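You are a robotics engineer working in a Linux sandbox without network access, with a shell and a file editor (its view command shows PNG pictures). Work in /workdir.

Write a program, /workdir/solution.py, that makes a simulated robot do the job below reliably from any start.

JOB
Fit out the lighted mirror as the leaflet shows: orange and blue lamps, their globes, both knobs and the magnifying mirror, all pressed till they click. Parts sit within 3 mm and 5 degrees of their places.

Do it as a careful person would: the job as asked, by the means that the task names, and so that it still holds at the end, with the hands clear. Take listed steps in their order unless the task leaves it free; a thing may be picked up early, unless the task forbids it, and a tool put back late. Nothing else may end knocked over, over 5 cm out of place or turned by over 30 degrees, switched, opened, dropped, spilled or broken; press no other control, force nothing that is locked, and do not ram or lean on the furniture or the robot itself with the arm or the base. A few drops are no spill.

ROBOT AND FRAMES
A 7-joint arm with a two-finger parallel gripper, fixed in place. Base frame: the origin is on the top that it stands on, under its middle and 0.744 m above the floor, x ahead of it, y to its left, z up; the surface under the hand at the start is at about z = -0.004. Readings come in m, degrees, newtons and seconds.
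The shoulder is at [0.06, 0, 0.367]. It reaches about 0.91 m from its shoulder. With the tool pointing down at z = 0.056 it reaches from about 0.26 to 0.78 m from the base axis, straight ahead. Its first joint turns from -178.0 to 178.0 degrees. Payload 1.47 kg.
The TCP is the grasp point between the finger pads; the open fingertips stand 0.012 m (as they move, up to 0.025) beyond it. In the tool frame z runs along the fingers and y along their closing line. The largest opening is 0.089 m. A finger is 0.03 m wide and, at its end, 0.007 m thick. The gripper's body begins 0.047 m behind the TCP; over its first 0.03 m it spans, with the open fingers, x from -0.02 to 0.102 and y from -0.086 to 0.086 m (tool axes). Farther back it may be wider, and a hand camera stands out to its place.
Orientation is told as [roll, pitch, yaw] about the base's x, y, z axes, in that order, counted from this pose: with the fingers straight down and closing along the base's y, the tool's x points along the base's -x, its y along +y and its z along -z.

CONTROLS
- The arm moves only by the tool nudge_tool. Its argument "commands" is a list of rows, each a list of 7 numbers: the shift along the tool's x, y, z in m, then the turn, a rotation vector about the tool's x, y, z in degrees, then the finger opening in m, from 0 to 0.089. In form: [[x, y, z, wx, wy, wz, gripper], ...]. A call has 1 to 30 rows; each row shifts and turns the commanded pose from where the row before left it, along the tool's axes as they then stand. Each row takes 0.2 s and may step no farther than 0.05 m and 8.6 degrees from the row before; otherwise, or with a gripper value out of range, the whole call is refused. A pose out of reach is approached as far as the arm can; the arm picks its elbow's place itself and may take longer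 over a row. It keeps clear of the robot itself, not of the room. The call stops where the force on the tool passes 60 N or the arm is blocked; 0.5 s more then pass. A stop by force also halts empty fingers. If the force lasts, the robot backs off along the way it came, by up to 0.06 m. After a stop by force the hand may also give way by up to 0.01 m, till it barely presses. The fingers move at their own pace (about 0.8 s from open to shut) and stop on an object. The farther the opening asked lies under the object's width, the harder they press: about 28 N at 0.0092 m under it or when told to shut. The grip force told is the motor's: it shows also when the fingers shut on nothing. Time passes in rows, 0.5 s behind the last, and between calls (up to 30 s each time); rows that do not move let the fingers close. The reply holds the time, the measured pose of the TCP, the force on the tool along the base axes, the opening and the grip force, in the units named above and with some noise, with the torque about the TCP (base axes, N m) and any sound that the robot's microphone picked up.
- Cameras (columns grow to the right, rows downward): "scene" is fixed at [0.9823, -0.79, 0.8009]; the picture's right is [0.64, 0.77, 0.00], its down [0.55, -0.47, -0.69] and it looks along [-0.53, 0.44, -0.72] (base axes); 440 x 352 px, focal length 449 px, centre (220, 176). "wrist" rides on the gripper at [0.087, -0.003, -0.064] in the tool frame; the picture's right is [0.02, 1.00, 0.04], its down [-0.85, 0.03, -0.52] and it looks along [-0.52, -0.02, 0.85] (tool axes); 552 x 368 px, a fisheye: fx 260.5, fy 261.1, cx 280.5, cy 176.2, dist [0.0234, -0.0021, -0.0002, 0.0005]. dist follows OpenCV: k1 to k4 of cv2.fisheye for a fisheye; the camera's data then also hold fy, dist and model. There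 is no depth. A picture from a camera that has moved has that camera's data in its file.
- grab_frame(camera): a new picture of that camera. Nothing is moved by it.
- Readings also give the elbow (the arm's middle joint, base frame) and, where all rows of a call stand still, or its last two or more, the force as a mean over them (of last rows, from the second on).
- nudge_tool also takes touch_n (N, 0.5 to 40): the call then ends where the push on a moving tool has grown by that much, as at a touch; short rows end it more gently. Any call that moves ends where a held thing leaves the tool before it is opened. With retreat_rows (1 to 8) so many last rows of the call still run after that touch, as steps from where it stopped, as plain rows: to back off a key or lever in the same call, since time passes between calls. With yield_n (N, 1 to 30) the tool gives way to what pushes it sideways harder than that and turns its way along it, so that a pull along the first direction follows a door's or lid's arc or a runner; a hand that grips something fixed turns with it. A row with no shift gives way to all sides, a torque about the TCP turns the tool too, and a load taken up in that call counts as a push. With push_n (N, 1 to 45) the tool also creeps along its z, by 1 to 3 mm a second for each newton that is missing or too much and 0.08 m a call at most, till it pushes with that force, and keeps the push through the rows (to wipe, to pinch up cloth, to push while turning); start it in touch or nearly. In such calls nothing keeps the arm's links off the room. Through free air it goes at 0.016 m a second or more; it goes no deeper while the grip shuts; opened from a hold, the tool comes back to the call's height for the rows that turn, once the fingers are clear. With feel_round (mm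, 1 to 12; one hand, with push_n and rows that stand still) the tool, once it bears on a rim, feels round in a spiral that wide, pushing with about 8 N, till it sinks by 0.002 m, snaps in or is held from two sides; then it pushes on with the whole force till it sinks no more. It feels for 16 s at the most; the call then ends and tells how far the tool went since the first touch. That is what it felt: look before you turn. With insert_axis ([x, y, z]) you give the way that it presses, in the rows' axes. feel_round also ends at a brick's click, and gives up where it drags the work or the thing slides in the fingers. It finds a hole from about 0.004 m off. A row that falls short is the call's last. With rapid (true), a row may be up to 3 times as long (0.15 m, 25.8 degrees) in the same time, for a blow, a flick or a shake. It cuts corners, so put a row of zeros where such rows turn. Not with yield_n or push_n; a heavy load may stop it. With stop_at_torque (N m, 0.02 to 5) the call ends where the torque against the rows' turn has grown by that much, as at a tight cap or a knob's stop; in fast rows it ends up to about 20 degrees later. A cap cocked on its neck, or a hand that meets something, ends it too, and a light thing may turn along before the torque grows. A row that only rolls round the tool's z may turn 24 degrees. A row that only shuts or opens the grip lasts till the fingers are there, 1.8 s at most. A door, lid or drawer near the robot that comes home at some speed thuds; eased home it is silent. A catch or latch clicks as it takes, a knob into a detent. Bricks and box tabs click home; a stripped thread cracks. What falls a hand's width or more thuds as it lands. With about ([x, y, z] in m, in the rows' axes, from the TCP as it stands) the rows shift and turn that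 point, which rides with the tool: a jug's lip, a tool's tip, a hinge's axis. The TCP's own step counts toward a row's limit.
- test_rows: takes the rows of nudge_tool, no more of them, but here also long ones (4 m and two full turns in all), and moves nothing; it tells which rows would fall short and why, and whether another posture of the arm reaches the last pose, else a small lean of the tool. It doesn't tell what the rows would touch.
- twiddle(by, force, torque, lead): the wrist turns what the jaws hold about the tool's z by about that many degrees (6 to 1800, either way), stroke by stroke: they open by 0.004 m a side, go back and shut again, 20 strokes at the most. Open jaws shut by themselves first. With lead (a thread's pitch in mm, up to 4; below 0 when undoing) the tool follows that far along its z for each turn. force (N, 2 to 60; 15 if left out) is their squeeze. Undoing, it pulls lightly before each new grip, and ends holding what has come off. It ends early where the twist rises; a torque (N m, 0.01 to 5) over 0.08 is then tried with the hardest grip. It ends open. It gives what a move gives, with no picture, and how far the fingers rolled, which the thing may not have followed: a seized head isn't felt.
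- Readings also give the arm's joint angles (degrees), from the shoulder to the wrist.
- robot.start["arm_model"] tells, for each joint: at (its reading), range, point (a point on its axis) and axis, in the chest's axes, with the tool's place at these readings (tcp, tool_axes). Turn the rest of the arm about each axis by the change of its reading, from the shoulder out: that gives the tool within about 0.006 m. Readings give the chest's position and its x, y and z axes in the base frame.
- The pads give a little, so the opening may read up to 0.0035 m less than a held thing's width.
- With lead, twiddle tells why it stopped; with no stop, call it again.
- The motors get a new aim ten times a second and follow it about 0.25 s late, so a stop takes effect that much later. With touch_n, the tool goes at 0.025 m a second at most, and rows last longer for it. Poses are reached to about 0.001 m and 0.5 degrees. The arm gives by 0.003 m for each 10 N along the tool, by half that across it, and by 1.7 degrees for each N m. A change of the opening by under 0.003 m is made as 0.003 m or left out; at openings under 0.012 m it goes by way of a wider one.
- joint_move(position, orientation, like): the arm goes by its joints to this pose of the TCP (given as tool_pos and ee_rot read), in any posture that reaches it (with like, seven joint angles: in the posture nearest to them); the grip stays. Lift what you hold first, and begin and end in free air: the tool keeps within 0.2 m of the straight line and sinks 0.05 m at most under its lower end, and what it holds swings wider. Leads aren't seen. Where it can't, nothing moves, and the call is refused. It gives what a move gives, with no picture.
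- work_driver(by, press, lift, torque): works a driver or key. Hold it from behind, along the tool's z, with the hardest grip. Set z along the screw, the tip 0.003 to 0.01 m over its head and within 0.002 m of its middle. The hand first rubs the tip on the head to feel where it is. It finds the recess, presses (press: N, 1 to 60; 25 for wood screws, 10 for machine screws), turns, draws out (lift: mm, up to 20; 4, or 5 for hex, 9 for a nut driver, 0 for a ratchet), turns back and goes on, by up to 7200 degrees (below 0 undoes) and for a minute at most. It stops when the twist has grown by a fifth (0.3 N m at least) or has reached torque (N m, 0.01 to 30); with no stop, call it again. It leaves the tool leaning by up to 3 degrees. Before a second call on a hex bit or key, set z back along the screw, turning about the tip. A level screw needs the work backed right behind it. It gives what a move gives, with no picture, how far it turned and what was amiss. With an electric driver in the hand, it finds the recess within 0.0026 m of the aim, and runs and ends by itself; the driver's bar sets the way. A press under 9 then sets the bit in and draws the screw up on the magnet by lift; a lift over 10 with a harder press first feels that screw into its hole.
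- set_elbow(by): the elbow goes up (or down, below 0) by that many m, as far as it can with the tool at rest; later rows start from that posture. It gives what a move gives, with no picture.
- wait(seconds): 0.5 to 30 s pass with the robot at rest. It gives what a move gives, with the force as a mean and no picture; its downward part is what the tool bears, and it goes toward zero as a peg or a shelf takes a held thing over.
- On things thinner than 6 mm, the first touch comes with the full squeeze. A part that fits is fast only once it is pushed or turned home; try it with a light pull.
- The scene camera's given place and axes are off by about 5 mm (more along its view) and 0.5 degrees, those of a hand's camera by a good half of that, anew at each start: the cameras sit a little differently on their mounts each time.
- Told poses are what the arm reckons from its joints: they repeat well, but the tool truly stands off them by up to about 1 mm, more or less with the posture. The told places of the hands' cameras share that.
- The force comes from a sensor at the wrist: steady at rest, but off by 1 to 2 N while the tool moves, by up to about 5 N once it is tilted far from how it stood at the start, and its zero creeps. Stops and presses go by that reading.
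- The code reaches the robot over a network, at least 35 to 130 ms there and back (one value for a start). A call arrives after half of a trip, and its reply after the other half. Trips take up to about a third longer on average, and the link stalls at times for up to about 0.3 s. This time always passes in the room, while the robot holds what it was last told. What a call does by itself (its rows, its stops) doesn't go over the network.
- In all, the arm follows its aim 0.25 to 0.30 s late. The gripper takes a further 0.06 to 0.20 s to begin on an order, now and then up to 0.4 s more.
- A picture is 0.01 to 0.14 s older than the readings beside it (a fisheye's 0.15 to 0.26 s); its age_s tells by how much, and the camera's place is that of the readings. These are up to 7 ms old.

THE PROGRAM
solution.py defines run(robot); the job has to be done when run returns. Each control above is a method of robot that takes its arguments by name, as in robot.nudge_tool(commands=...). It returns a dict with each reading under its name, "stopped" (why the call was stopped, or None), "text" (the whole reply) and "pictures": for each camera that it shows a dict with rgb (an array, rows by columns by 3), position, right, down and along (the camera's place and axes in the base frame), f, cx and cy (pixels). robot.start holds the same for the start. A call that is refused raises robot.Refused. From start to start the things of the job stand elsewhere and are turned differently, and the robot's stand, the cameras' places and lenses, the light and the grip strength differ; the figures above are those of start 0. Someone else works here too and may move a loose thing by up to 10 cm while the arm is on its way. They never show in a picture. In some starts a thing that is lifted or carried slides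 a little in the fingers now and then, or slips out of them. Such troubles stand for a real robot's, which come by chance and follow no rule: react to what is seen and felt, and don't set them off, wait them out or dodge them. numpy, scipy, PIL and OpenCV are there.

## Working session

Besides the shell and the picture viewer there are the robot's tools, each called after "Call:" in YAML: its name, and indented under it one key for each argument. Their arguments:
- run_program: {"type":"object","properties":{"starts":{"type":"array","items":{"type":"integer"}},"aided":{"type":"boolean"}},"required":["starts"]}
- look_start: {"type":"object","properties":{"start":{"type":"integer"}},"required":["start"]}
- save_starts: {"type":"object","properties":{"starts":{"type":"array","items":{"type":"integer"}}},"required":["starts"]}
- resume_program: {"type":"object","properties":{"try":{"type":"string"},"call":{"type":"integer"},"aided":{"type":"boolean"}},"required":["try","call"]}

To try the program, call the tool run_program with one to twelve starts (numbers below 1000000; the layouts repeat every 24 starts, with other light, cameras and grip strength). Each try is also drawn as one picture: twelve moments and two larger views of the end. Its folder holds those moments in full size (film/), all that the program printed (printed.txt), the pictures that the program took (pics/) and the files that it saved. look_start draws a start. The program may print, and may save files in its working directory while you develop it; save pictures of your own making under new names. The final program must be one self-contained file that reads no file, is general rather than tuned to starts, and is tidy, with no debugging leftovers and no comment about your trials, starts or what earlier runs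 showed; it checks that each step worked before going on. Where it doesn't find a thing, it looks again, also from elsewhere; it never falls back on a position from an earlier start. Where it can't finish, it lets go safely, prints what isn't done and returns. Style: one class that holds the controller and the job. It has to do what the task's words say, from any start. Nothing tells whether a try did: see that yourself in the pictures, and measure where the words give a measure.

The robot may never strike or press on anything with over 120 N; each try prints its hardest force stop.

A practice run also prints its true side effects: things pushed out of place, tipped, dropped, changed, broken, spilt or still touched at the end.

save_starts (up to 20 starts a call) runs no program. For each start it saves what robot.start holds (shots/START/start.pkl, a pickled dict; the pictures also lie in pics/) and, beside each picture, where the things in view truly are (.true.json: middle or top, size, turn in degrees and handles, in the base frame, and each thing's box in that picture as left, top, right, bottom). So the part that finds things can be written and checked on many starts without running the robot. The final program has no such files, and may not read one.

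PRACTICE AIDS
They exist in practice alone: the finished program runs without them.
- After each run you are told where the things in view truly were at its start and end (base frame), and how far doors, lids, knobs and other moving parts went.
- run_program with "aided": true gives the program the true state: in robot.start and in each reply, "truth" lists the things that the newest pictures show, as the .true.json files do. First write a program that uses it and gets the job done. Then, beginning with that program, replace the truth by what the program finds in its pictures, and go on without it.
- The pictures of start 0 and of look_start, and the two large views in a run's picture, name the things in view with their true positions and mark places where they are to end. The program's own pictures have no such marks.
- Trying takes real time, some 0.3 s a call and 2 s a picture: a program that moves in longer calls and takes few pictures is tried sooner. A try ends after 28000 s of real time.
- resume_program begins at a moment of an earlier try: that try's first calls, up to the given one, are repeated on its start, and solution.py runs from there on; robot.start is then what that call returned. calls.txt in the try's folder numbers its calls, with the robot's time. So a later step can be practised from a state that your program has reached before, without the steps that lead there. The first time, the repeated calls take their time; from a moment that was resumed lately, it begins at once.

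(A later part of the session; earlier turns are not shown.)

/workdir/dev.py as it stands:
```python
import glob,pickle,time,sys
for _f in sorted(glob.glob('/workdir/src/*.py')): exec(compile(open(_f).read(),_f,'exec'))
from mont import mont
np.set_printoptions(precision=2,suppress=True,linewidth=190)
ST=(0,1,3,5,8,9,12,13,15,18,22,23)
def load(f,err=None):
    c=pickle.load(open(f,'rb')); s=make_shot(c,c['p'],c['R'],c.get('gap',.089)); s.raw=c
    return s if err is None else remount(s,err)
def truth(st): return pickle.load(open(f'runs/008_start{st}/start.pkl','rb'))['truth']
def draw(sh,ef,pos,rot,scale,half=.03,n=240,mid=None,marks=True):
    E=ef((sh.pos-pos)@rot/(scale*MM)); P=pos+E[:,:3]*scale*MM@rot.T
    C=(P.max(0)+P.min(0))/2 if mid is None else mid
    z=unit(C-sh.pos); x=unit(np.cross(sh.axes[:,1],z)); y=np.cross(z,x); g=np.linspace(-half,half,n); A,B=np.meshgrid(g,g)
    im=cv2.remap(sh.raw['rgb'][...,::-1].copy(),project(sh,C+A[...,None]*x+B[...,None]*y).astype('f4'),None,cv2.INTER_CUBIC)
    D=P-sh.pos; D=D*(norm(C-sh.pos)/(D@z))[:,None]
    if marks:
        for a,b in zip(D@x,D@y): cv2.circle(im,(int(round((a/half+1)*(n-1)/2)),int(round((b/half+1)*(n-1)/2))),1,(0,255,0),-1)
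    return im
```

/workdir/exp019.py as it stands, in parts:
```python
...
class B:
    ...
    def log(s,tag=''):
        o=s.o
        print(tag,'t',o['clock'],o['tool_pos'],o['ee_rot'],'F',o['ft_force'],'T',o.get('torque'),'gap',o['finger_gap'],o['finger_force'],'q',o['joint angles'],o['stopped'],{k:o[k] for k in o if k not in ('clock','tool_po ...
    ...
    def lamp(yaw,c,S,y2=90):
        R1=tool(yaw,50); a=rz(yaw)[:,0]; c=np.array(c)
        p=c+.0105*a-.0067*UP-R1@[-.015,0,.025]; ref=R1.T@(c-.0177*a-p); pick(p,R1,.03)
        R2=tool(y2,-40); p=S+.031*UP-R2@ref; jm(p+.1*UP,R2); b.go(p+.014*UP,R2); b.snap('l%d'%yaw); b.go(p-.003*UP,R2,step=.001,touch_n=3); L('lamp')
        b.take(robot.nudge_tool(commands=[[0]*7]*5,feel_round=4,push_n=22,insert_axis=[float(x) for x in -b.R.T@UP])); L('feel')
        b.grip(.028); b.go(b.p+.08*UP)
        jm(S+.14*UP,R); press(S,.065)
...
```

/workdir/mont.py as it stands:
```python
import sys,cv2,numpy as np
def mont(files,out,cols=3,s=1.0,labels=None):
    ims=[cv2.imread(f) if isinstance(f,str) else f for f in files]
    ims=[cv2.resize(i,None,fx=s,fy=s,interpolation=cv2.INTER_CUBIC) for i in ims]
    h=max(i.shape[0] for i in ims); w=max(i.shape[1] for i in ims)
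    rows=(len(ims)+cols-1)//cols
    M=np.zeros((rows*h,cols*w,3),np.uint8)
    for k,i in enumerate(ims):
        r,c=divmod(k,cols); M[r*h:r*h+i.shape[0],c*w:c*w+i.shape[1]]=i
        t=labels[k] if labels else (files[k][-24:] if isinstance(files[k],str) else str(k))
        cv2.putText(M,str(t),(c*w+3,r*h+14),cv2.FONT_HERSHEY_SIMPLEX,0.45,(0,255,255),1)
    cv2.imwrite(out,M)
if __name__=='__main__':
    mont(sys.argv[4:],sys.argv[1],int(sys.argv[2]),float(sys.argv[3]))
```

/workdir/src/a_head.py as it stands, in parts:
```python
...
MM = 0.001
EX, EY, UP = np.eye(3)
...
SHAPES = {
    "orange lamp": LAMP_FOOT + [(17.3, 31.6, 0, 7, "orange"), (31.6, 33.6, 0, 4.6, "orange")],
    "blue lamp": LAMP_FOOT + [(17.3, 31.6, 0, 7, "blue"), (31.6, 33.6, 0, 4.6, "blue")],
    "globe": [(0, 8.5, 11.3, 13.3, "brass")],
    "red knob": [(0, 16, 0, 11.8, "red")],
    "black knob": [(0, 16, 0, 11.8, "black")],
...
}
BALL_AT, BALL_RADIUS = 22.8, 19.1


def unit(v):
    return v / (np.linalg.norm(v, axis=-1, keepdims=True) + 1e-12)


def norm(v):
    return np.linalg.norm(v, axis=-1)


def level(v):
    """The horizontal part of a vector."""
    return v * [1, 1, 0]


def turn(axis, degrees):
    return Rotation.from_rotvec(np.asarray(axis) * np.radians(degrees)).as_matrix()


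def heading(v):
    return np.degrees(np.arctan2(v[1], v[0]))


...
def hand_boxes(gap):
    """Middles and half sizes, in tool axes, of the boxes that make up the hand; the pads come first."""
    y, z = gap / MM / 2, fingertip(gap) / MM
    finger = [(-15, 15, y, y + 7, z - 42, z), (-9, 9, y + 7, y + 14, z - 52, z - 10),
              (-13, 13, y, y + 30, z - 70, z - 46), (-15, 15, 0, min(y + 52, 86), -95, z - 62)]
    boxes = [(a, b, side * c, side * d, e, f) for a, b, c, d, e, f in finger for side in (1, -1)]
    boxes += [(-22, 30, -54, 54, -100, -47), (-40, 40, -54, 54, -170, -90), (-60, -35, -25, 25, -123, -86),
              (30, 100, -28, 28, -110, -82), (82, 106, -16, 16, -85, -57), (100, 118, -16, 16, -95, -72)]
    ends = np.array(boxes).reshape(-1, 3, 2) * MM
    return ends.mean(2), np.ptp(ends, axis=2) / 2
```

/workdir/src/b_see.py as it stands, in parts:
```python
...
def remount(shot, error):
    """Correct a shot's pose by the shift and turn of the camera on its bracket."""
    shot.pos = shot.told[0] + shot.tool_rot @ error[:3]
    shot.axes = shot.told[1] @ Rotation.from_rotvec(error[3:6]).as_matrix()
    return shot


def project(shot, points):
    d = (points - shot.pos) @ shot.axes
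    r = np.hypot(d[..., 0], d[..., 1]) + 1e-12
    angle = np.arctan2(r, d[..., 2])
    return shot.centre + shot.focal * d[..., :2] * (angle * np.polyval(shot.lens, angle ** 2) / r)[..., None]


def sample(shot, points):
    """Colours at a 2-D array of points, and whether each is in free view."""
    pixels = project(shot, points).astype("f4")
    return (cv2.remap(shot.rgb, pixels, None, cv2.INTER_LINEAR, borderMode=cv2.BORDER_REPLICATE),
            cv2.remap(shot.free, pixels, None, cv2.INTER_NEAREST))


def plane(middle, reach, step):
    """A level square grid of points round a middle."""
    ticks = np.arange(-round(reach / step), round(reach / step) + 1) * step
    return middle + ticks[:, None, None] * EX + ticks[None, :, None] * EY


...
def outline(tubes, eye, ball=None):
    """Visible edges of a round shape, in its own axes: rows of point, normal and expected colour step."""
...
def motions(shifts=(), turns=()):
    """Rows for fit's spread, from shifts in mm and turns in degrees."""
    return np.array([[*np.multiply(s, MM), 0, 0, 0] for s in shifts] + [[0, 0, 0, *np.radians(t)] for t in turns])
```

View /workdir/v/a.png

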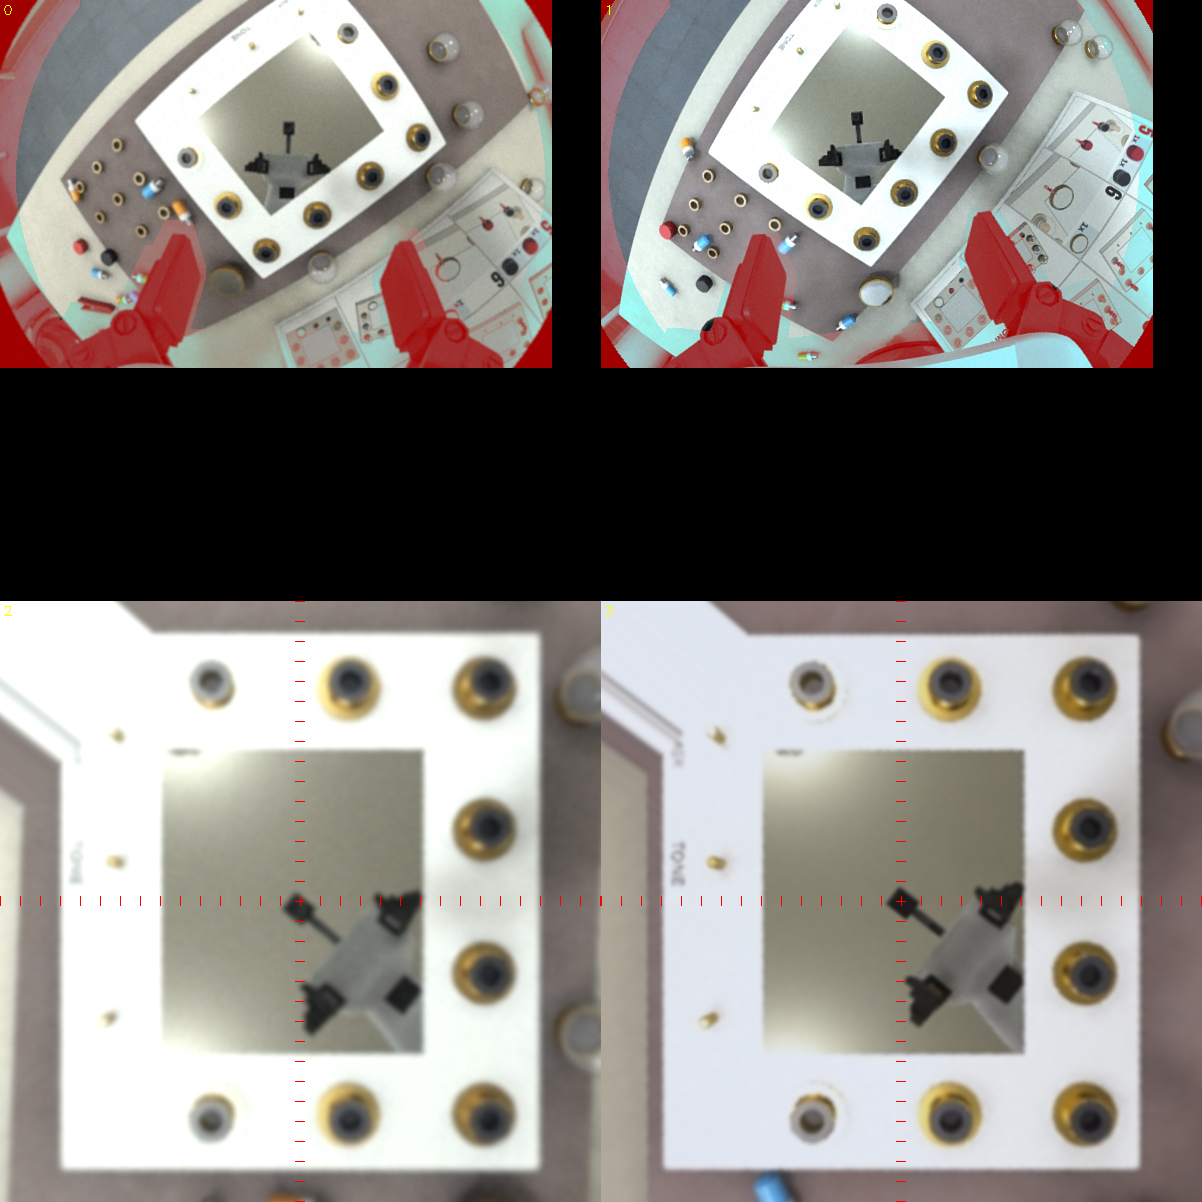

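```bash
cd /workdir && sed -i 's/(30, 100, -28, 28, -110, -82)/(30, 100, -8, 8, -105, -76)/' src/a_head.py && python3 - <<'EOF'
s=open('/workdir/src/a_head.py').read()
s=s.replace('''BALL_AT, BALL_RADIUS = 22.8, 19.1
''','''BALL_AT, BALL_RADIUS = 22.8, 19.1

# The mirror frame, from the middle of its face: x to the right, y toward its top, in mm at unit scale.
BORDER, GLASS = (-134.5, 134.5, -120, 120), (-76, 76, -68.5, 61.5)
THICKNESS = 24.8
WARM = [(-106, 91.5), (106, 91.5), (-106, -43.1), (106, -43.1)]
COOL = [(-35.5, 91.5), (35.5, 91.5), (-106, 24.2), (106, 24.2)]
DIMMER, TONE, SWIVEL = (-81.4, -90.4), (-18.8, -90.5), (58.4, -94.8)

# The leaflet's steps: part, seat, and the height of the part's foot over the face when it is home.
STEPS = ([("orange lamp", seat, 0) for seat in WARM] + [("blue lamp", seat, 0) for seat in COOL]
         + [("globe", seat, 2) for seat in sorted(WARM + COOL, reverse=True)]
         + [("red knob", TONE, 0), ("black knob", DIMMER, 0), ("magnifier", SWIVEL, 0)])
''')
open('/workdir/src/a_head.py','w').write(s)
EOF
cat > src/c_frame.py <<'EOF'


def edges_of(kind):
    return lambda eye: outline(SHAPES[kind], eye, BALL_AT if kind == "globe" else None)


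def frame_edges(eye, done):
    """Visible edges of the mirror frame with the parts of the done steps on it."""
    rows = []
    for (left, right, low, high), sign in ((BORDER, 0.3), (GLASS, -0.3)):
        for t in np.linspace(0.08, 0.92, 24):
            x, y = left + t * (right - left), low + t * (high - low)
            rows += [(px, py, 0, nx, ny, 0, sign, sign, sign) for px, py, nx, ny in
                     ((x, low, 0, -1), (x, high, 0, 1), (left, y, -1, 0), (right, y, 1, 0))]
    for seat in WARM + COOL + [DIMMER, TONE, SWIVEL]:
        tubes = SHAPES["socket" if seat in WARM + COOL else "pin"] + [
            (tube[0] + foot, tube[1] + foot, *tube[2:]) for kind, at, foot in done if at == seat
            for tube in SHAPES[kind]]
        rows += list(outline(tubes, eye - [*seat, 0]) + np.pad(seat, (0, 7)))
    return np.array(rows)


def match_frame(shot, height):
    """Rough position and axes of the frame: its white border is matched against a view from above."""
    step, reach = 4, 38
    grid = plane(np.array([*shot.pos[:2], height]), 0.6, step * MM)
    rgb, free = sample(shot, grid)
    pale = rgb.min(2)
    pale = np.where(free > 0, pale, np.median(pale[free > 0]))
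    best = (-1,)
    for yaw in range(0, 360, 3):
        xy = (plane(0, reach * step, step) @ turn(UP, yaw))[..., :2]
        border, glass = (((xy > box[::2]) & (xy < box[1::2])).all(-1) for box in (BORDER, GLASS))
        sockets = norm(xy[:, :, None] - (WARM + COOL)).min(-1) < 14
        template = cv2.GaussianBlur((1.0 * border - 0.8 * glass - 1.5 * sockets).astype("f4"), (0, 0), 1)
        _, score, _, (col, row) = cv2.minMaxLoc(cv2.matchTemplate(pale, template, cv2.TM_CCOEFF_NORMED))
        best = max(best, (score, yaw, row + reach, col + reach))
    return grid[best[2:]], turn(UP, best[1])


def calibrate(shots, frame, face_height):
    """Adjust the camera's mount and the frame's place and size together to the sockets seen in many shots."""
    seats = np.c_[WARM + COOL, np.full(8, 7)] * MM
    sightings = []
    for shot, seat in product(shots, seats):
        foot = frame.pos + frame.rot @ level(seat) * frame.scale
        foot, _, score = fit([shot], edges_of("socket"), foot, np.eye(3), frame.scale,
                             motions([3 * EX, 3 * EY]), rounds=12)
        if score > 0.6 and sample(shot, plane(foot, 0.02, 0.01))[1].all():
            sightings.append((shot, seat, project(shot, foot + seat[2] * frame.scale * UP)))

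    def misfit(x):
        rot = turn(UP, x[9]) @ frame.rot
        seen = [project(remount(shot, x), x[6:9] + rot @ seat * x[10]) - pixel for shot, seat, pixel in sightings]
        return np.r_[np.ravel(seen), x[:3] / 0.01, x[3:6] / 0.02, (x[8] - face_height) / MM * np.ones(16)]

    x = least_squares(misfit, np.r_[np.zeros(6), frame.pos[:2], face_height, 0, frame.scale],
                      loss="soft_l1", f_scale=0.5, x_scale="jac").x
    return x[:6], Record(pos=x[6:9], rot=turn(UP, x[9]) @ frame.rot, scale=x[10])


def raised_points(shots, floor):
    """Points on whatever stands above the floor height, from three shots taken side by side."""
    step = 2 * MM
    grid = plane(np.array([*shots[0].pos[:2], floor]), 0.56, step)
    views = []
    for shot in shots:
        rgb, free = sample(shot, grid)
        grey = np.log(rgb.sum(2))
        views.append((cv2.GaussianBlur(grey, (0, 0), 0.8) - cv2.GaussianBlur(grey, (0, 0), 4), free))

    def pool(image):
        return cv2.GaussianBlur(image, (0, 0), 3)

    first, free = views[0]
    heights = np.arange(-0.1, 0.3, 0.004)
    power, costs = pool(first ** 2), np.zeros((len(heights), *first.shape), "f4")
    for (cost, height), (shot, view) in product(zip(costs, heights), zip(shots[1:], views[1:])):
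        base = shots[0].pos - shot.pos
        shift = base[:2] * height / (shot.pos[2] - floor - height) / step
        moved, seen = (cv2.warpAffine(image, np.c_[np.eye(2), -shift[::-1]], first.shape) for image in view)
        cost += np.where(seen > 0.5, pool((first - moved) ** 2) / (power + pool(moved ** 2) + 1e-5), 0.3)
    height = heights[costs.argmin(0)]
    rival = np.where(abs(heights[:, None, None] - height) > 0.04, costs, 9).min(0)
    sure = (costs.min(0) < 0.2) & (rival > 2 * costs.min(0)) & (abs(first) > 0.012) & (first ** 2 > power)
    sure &= (free > 0) & (height > 0.02) & (height < heights[-1])
    points = (grid + (shots[0].pos - grid) * (height / (shots[0].pos[2] - floor))[..., None])[sure]
    return points[cKDTree(points).query_ball_point(points, 0.015, return_length=True) > 12]
EOF
cat > t5.py <<'EOF'
from dev import *
cal=pickle.load(open('cal.pkl','rb')); out={}
for st in ST:
    t=time.time(); fr=truth(st)[0]
    o=load(f'runs/008_start{st}/o.pkl'); p,R=match_frame(o,.028); t1=time.time()-t
    ef=lambda e:frame_edges(e,[])
    S=[load(f'runs/008_start{st}/{n}.pkl') for n in ('c0','c1','c2','c3','s00','s10','s11','s12','s20','o')]
    p1,R1,sc=fit(S[:4],ef,p,R,1,motions(5*np.eye(3),[2*UP])); t2=time.time()-t
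    s=fr['size'][0]/.27; z=np.mean([fr['foot_top_z'][0]+.0248*s,fr['foot_top_z'][1]-.0118*s,fr['centre'][2]+.0065*s])
    err,F=calibrate(S,Record(pos=p1,rot=R1,scale=1),z); out[st]=err,F
    one=[fit([q],ef,F.pos,F.rot,F.scale,motions([3*EX,3*EY],[UP])) for q in S[:4]]
    print(st,(p-fr['centre'])[:2]*1e3,round(heading(R[:,0])-fr['yaw']),'%.2f'%sc,(F.pos-[*fr['centre'][:2],z])*1e3,'%.1f %.3f'%(heading(F.rot[:,0])-fr['yaw'],F.scale/s),err[:3]*1e3,np.degrees(err[3:]),'one',np.array([norm(a[0]-F.pos)*1e3 for a in one]),'%.2f'%min(a[2] for a in one),'t %.1f %.1f %.1f'%(t1,t2,time.time()-t))
pickle.dump(out,open('cal2.pkl','wb'))
EOF
python3 t5.py
```

```text
0 [-4.7  0.5] -1 1.60 [-0.09 -1.17 -0.02] -0.2 1.001 [ 3.82 -0.19 -1.58] [ 0.15 -0.06 -0.04] one [0.12 0.1  0.03 0.13] 2.05 t 0.5 2.3 5.2
1 [ 1.5 -4.6] 1 1.01 [-0.01 -0.07 -0.03] -0.1 1.000 [-6.48 -3.68  3.4 ] [0.02 0.16 0.01] one [0.21 0.26 0.22 0.04] 2.06 t 0.5 1.9 4.6
3 [-1.5  2.1] 1 2.07 [ 0.26  0.19 -0.01] -0.0 1.001 [-2.03  1.09 -2.26] [ 0.33 -0.02 -0.33] one [0.15 0.07 0.04 0.14] 2.07 t 0.5 1.9 4.4
5 [-3.6 -4.4] 0 1.36 [-0.17 -0.18 -0.02] -0.0 1.000 [-0.24 -1.41 -0.8 ] [ 0.27 -0.51  0.35] one [0.21 0.12 0.08 0.45] 2.27 t 0.4 1.8 4.5
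8 [ 5.1 -2.2] 0 1.36 [ 1.21 -1.12 -0.06] -0.6 1.004 [-1.52 -1.89 -3.3 ] [-0.13  0.08  0.01] one [0.21 0.39 0.41 0.19] 2.15 t 0.5 1.9 4.5
9 [-4.2 -5.8] 0 2.20 [-0.95  0.07  0.05] 0.5 0.997 [-2.09  2.84  3.85] [ 0.32 -0.54 -0.02] one [0.37 0.41 0.17 0.26] 2.28 t 0.5 1.9 4.5
12 [-2.5  2.2] -1 2.07 [ 0.55  0.11 -0.06] -0.4 0.999 [-2.32  1.67 -0.28] [ 0.26 -0.02 -0.28] one [0.28 0.22 0.03 0.53] 2.36 t 0.4 1.8 4.5
13 [ 4.  -0.1] 1 1.63 [-0.03  0.59 -0.06] 0.5 1.000 [-2.01  1.47 -3.88] [ 0.08 -0.13 -0.17] one [0.26 0.16 0.22 0.24] 2.20 t 0.4 1.8 4.5
15 [-0.6 -0. ] 0 1.69 [ 0.05 -0.12 -0.02] 0.0 1.001 [ 3.52 -1.98 -8.96] [ 0.12  0.31 -0.19] one [0.43 0.14 0.1  0.07] 2.14 t 0.5 1.8 4.4
18 [ 3.6 -1. ] 1 1.62 [ 0.18 -0.3  -0.03] 0.4 1.001 [-3.01  0.32 -3.63] [ 0.09  0.08 -0.08] one [0.03 0.09 0.06 0.15] 2.20 t 0.4 1.8 4.5
22 [3.8 4. ] 1 2.12 [ 0.43  0.41 -0.01] 0.0 1.000 [-0.48  0.66 -2.43] [ 0.07  0.13 -0.12] one [0.12 0.09 0.14 0.16] 2.25 t 0.4 1.8 4.5
23 [4.8 1.4] -1 1.44 [ 0.01  0.25 -0.05] -0.4 1.002 [-2.3   1.6  -9.05] [-0.06 -0.24  0.29] one [0.12 0.1  0.12 0.26] 2.26 t 0.5 1.9 4.5
```

```bash
cd /workdir && cat > t6.py <<'EOF'
from dev import *
cal=pickle.load(open('cal2.pkl','rb')); ims=[]; out={}
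for st in ST[:12]:
    err,F=cal[st]; floor=F.pos[2]-.0248*F.scale-.008; t=time.time()
    T=[[load(f'runs/008_start{st}/s{i}{j}.pkl',err) for j in range(3)] for i in range(3)]
    P=np.concatenate([raised_points(t_,floor) for t_ in T]); out[st]=P
    C=np.array([F.pos[0]-.05,F.pos[1],floor]); g=plane(C,.6,.002)
    V=[sample(t_[0],g) for t_ in T]; W=np.array([v[1]/norm(g-t_[0].pos)**8+1e-9 for v,t_ in zip(V,T)])
    im=(sum(v[0]*w[...,None] for v,w in zip(V,W))/W.sum(0)[...,None]*.7).astype('u1')[...,::-1].copy()
    P=P[np.argsort(P[:,2])]; ij=((P-C)[:,:2]/.002+300).round().astype(int).clip(0,600)
    im[ij[:,0],ij[:,1]]=cv2.applyColorMap(((P[:,2]-floor)/.3*255).astype('u1')[None],cv2.COLORMAP_JET)[0]
    ims.append(im[80:470]); print(st,len(P),round(time.time()-t,1),[np.round(s.pos[2],4) for s in T[0]])
mont(ims,'v/a.png',3,1,ST); pickle.dump(out,open('cloud.pkl','wb'))
EOF
python3 t6.py
```

```text
0 47366 4.5 [np.float64(0.4797), np.float64(0.4791), np.float64(0.4794)]
1 49615 4.1 [np.float64(0.4766), np.float64(0.4767), np.float64(0.4768)]
3 48829 4.2 [np.float64(0.4838), np.float64(0.4834), np.float64(0.4835)]
5 48457 4.2 [np.float64(0.4811), np.float64(0.4811), np.float64(0.4813)]
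8 49457 4.3 [np.float64(0.4859), np.float64(0.4854), np.float64(0.4864)]
9 41270 4.3 [np.float64(0.4751), np.float64(0.4744), np.float64(0.4747)]
12 45826 4.4 [np.float64(0.4838), np.float64(0.4842), np.float64(0.4846)]
13 49096 4.2 [np.float64(0.4826), np.float64(0.4812), np.float64(0.482)]
15 49094 4.5 [np.float64(0.4841), np.float64(0.4843), np.float64(0.4849)]
18 46078 4.4 [np.float64(0.4844), np.float64(0.4848), np.float64(0.4848)]
22 43899 4.2 [np.float64(0.4805), np.float64(0.4801), np.float64(0.4809)]
23 47208 4.0 [np.float64(0.4853), np.float64(0.4852), np.float64(0.4853)]
```

View /workdir/v/a.png

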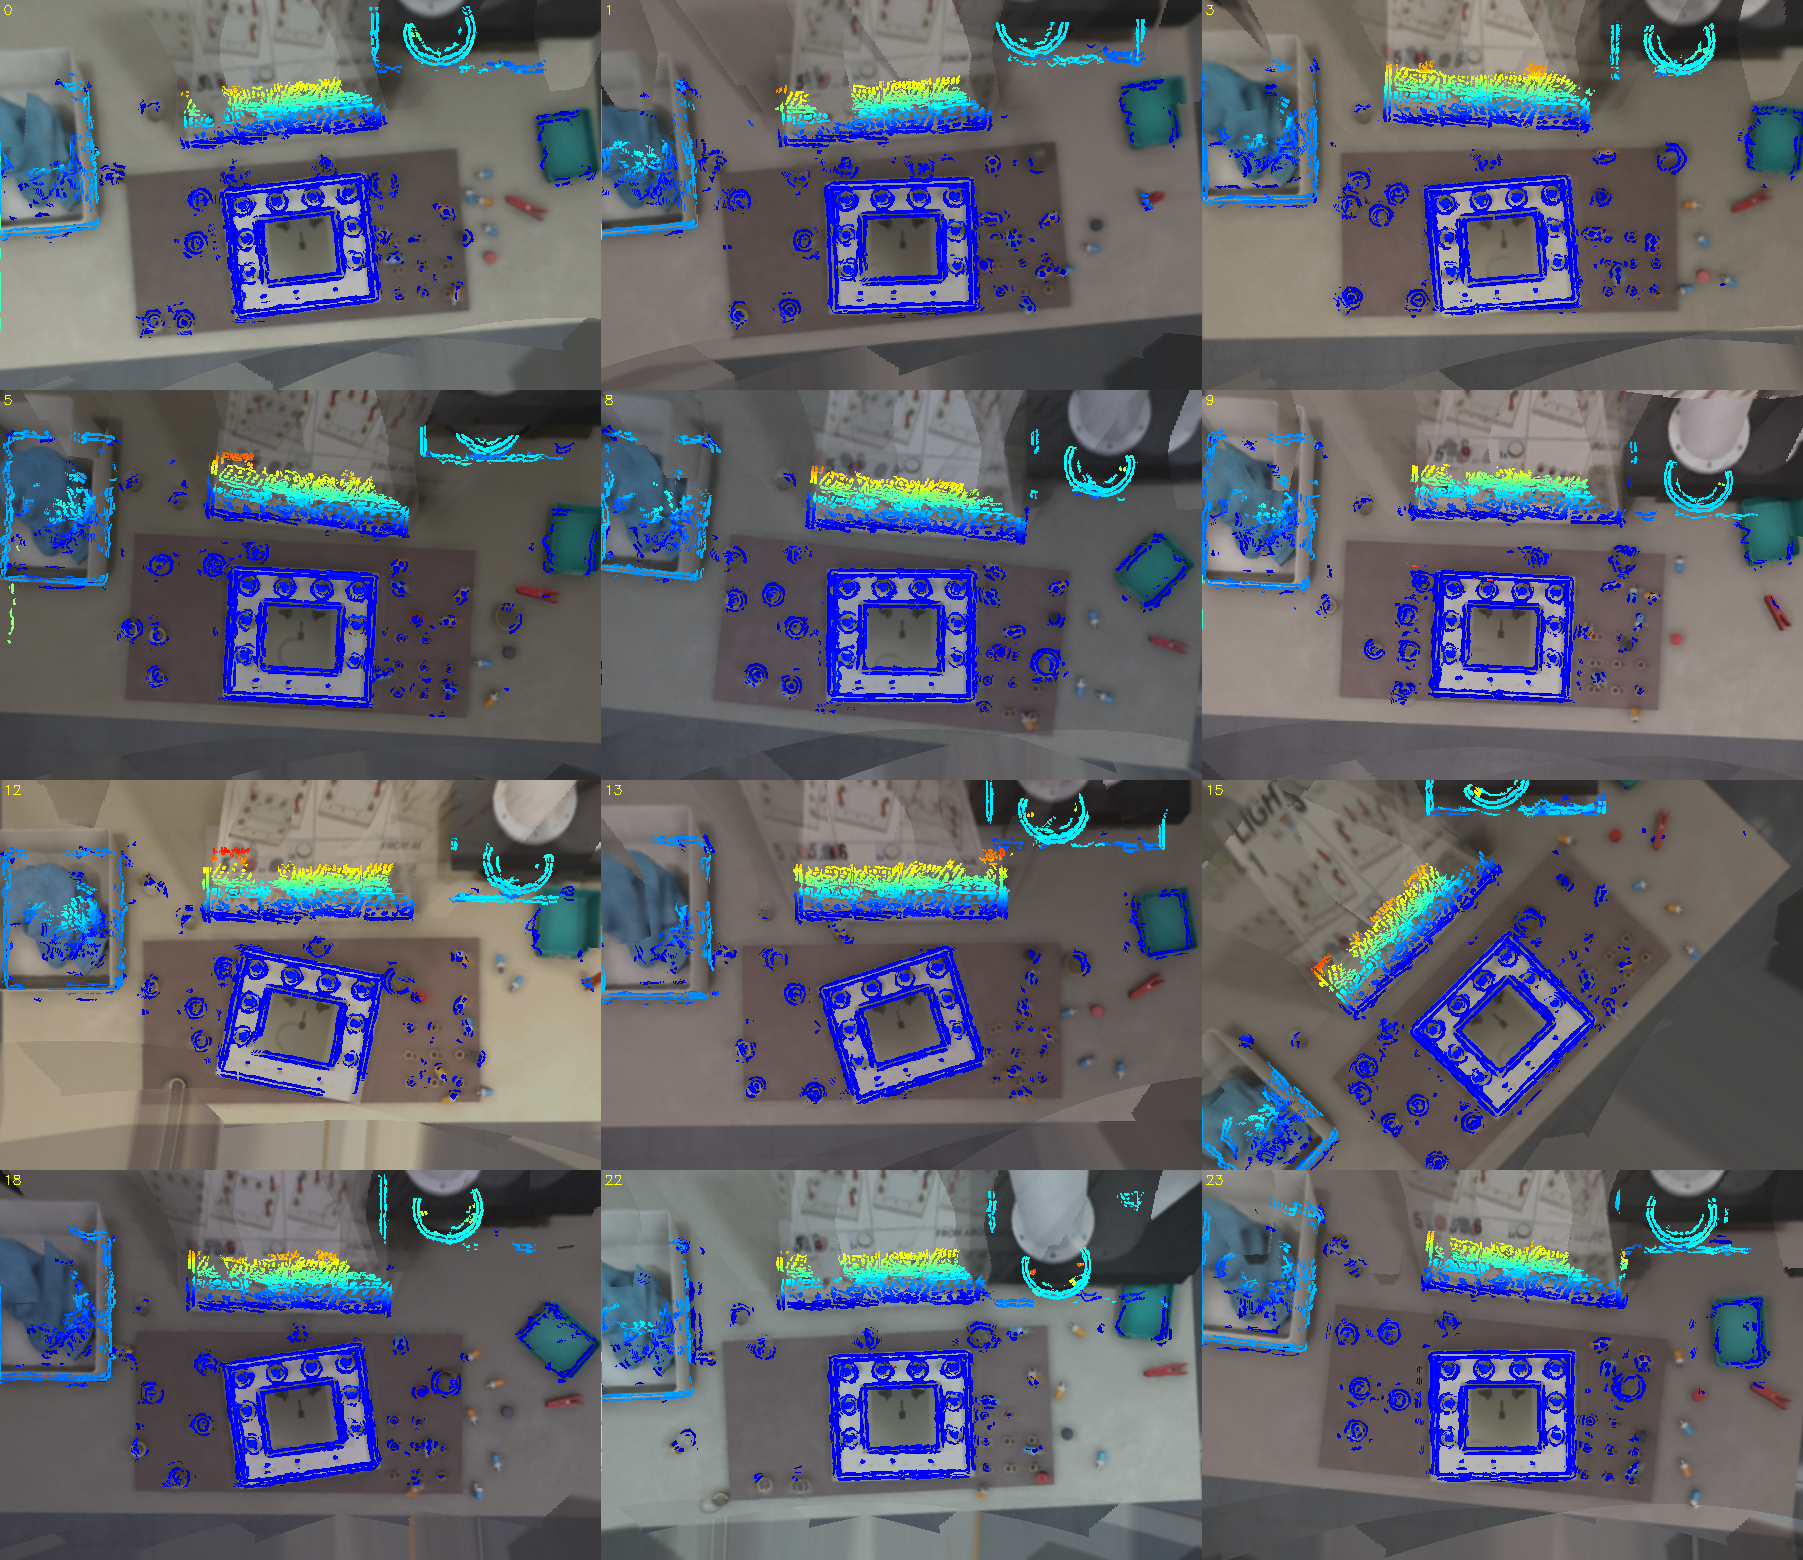

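```bash
cd /workdir
cat > t7.py <<'EOF'
from dev import *
err,F=pickle.load(open('cal2.pkl','rb'))[0]; sc=F.scale
S=[load(f,err) for f in sorted(glob.glob('runs/004_start0/a*.pkl')+glob.glob('runs/005_start0/a*.pkl')+glob.glob('runs/008_start0/p*.pkl'))]
def axes(yaw,el): return turn(UP,yaw)@turn(EY,90-el)
ims=[];lab=[]
for kind,c,R,piv,turns in (('orange lamp',[.419,.011,.011],axes(238,0),17.5,1),('blue lamp',[.457,.1,.003],axes(51,0),17.5,1),('globe',[.483,-.486,.025],np.eye(3),21,0),('globe',[.354,-.654,.014],axes(177+90,17),21,1),
   ('red knob',[.5123,.1003,.004],np.eye(3),8,0),('magnifier',[.3664,-.1106,.015],np.eye(3),11,0)):
    c=np.array(c); V=sorted([s for s in S if sample(s,plane(c,.02,.01))[1].all()],key=lambda s:norm(s.pos-c))[:6]
    p,R,s=fit(V,edges_of(kind),c-R[:,2]*piv*MM*sc,R,sc,motions(2*np.eye(3),[6*R[:,0],6*R[:,1]] if turns else []),piv*MM*sc,20)
    print(kind,(p+R[:,2]*piv*MM*sc-c)*1e3,heading(R[:,2]),np.degrees(np.arcsin(R[2,2])),s)
    for v in (V+V)[:6]: ims.append(draw(v,edges_of(kind),p,R,sc,.027,280)); lab.append('%.2f'%norm(v.pos-c))
mont(ims,'v/a.png',6,1,lab)
EOF
python3 t7.py
```

```text
orange lamp [ 0.51  0.21 -0.05] -129.134925922932 3.1139091069371903 1.9618891493876534
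blue lamp [ 0.01 -0.25  0.29] 53.5187129702745 3.2985063734504583 1.308977336722162
globe [ 0.57 -0.64  2.1 ] 0.0 90.0 0.9531347594860956
globe [-0.85 -1.27 -2.05] -91.1673631775025 -5.826490644922793 1.3493582580244476
red knob [ 0.67  0.25 -1.01] 0.0 90.0 2.1950431148896774
magnifier [-0.16  0.13 -1.05] 0.0 90.0 1.511866645089616
```

View /workdir/v/a.png

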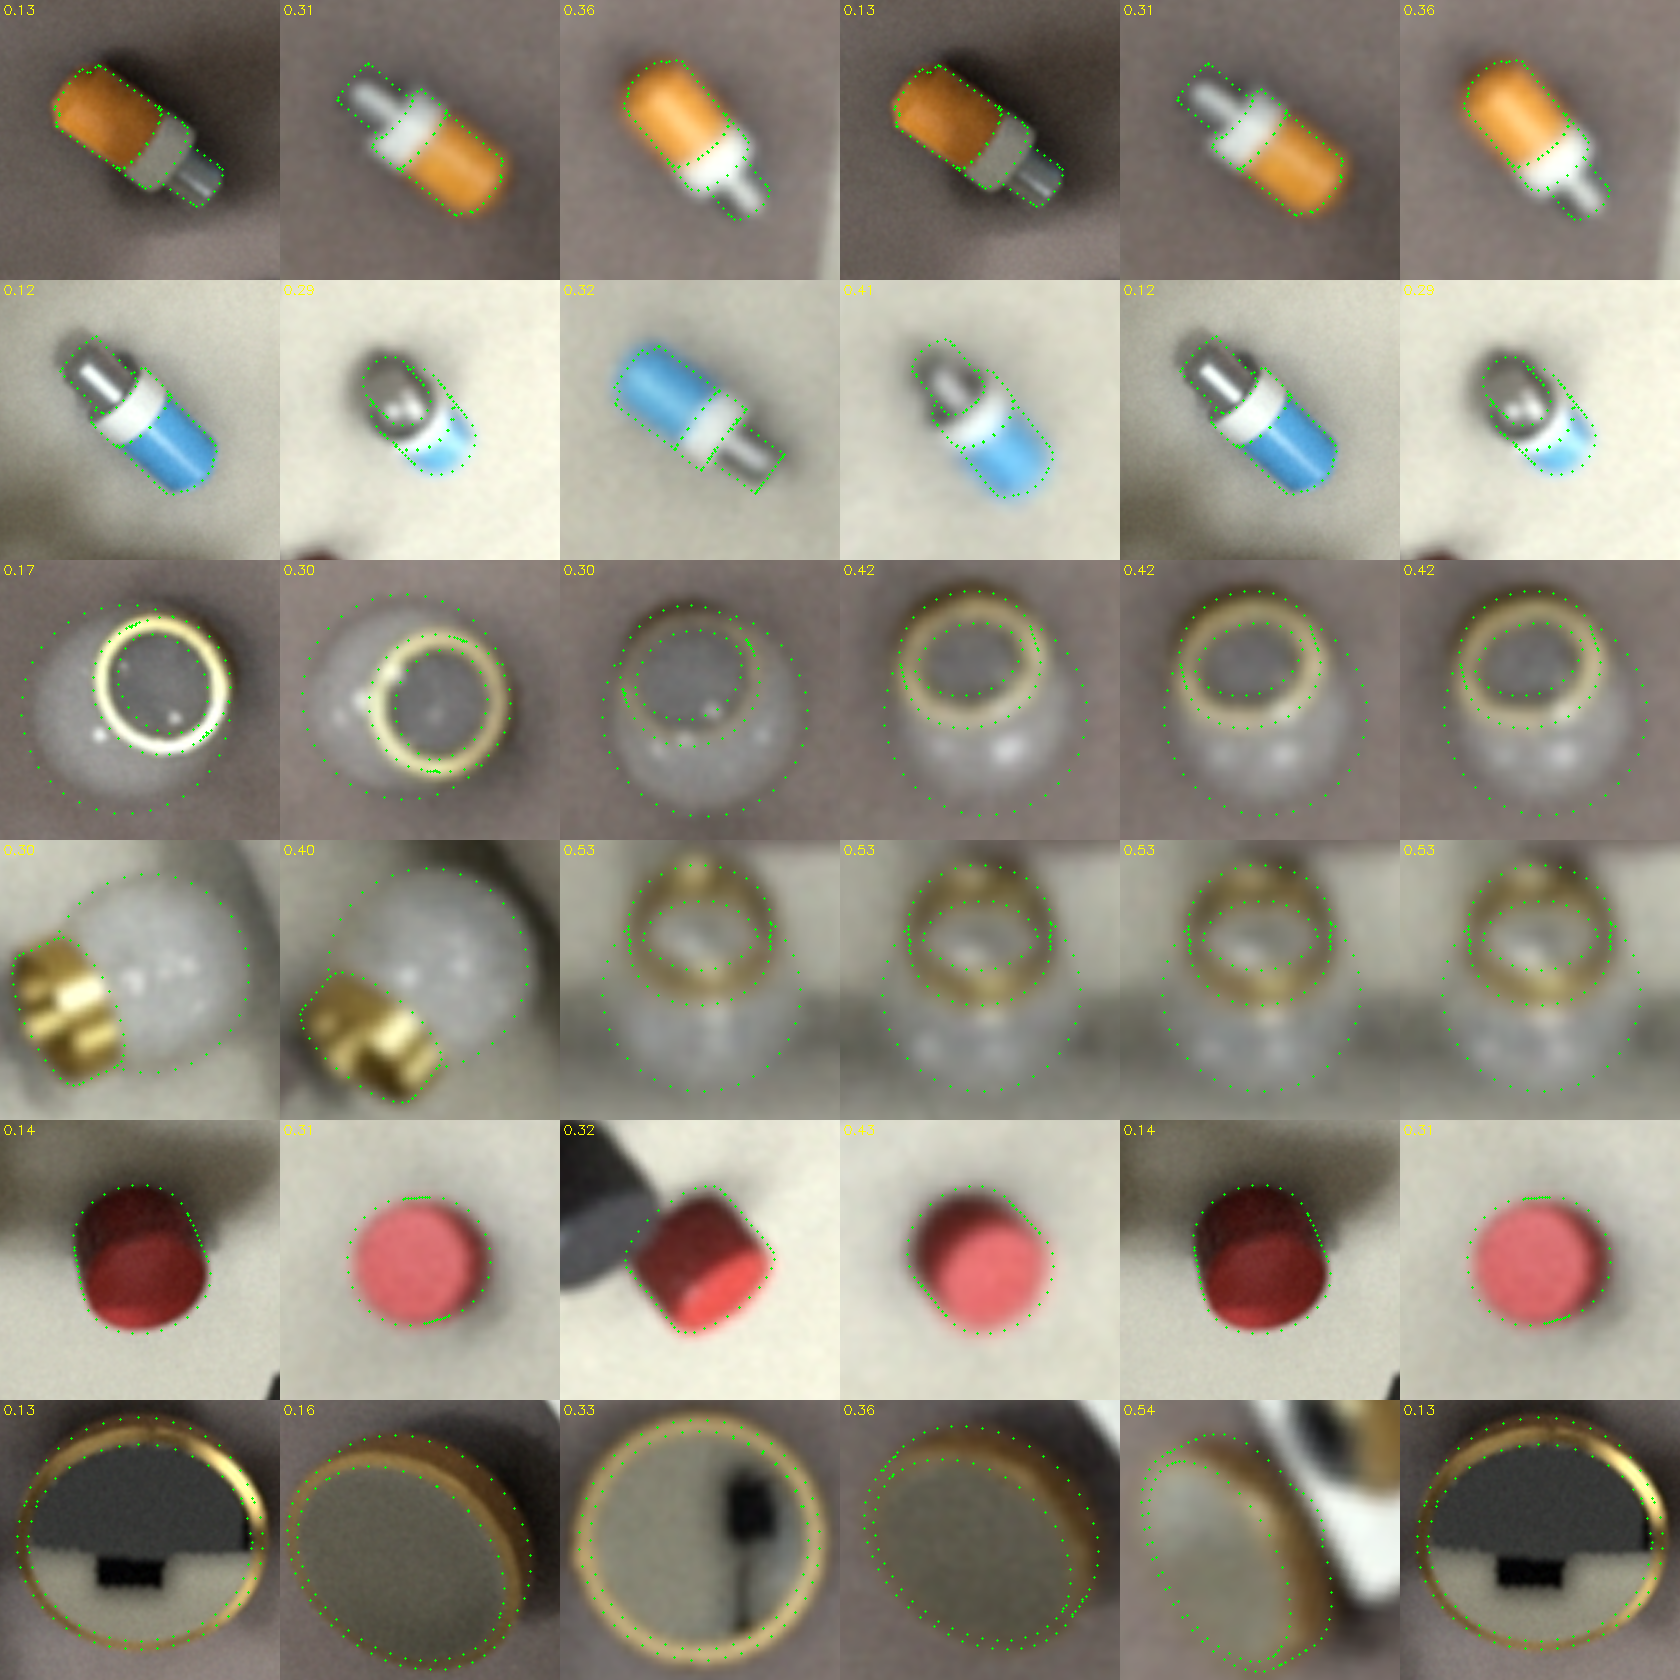

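```bash
cd /workdir && cat > t8.py <<'EOF'
from dev import *
import dev
cal=pickle.load(open('cal2.pkl','rb'))
for st in ST: print(st,[(t['centre'],t['yaw'],t['tilt']) for t in truth(st) if 'globe' in t['name'] and t['tilt']>3],[t['tilt'] for t in truth(st) if t['name'].endswith('lamp')],round(truth(st)[0]['foot_top_z'][0]-.008,3))
err,F=cal[0]; sc=F.scale
def side(sh,c,half=.028,n=560):
    c=np.array(c); x=unit(np.cross(c-sh.pos,UP)); g=np.linspace(-half,half,n); A,B=np.meshgrid(g,-g)
    im=cv2.remap(sh.raw['rgb'][...,::-1].copy(),project(sh,c+A[...,None]*x+B[...,None]*UP).astype('f4'),None,cv2.INTER_CUBIC)
    for k in range(30,n,50): im[k,:8]=(0,0,255); im[-8:,k]=(0,0,255); im[k,276:284]=(0,0,255); im[276:284,k]=(0,0,255)
    return im
ims=[side(load('runs/019_start0/l238.pkl',err),[.452,-.1745,.051]),side(load('runs/018_start0/cool.pkl',err),[.5195,-.166,.051])]
s=load('runs/012_start0/lamp.pkl',err); ims.append(side(s,[.5191,-.1665,.054]))
ims.append(side(load('runs/019_start0/l238.pkl',err),[.3662,-.1105,.024]))
ims.append(side(load('runs/012_start0/lamp.pkl',err),[.5765,-.2082,.039]))
s=load('runs/012_start0/globe2.pkl',err); ims.append(side(s,[.521,-.1666,.051]))
mont(ims,'v/a.png',3,1)
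EOF
python3 t8.py
```

```text
0 [([0.354, -0.654, 0.014], 177.0, 92)] [91, 91, 91, 91, 91, 91, 91, 91] -0.004
1 [] [91, 91, 91, 91, 91, 91, 92, 91] -0.003
3 [] [91, 91, 91, 102, 91, 91, 91, 91] -0.008
5 [] [91, 91, 91, 91, 91, 91, 91, 91] -0.006
8 [] [91, 91, 91, 91, 91, 91, 91, 91] -0.002
9 [] [91, 91, 91, 91, 91, 91, 91, 66] -0.001
12 [([0.117, -0.734, 0.011], 123.0, 92)] [91, 91, 91, 114, 91, 91, 91, 91] -0.007
13 [([0.302, -0.427, 0.012], -79.0, 80), ([0.362, -0.66, 0.012], 65.0, 92)] [91, 91, 91, 91, 91, 91, 91, 91] -0.006
15 [] [91, 91, 91, 91, 91, 91, 91, 91] -0.004
18 [([0.352, -0.65, 0.008], -174.0, 92)] [91, 91, 91, 91, 91, 91, 91, 91] -0.01
22 [([0.412, -0.743, 0.011], 49.0, 92), ([0.248, -0.704, 0.011], -8.0, 92)] [120, 91, 91, 91, 91, 91, 91, 91] -0.007
23 [([0.143, -0.685, 0.011], 72.0, 92)] [91, 91, 91, 91, 91, 91, 91, 91] -0.007
```

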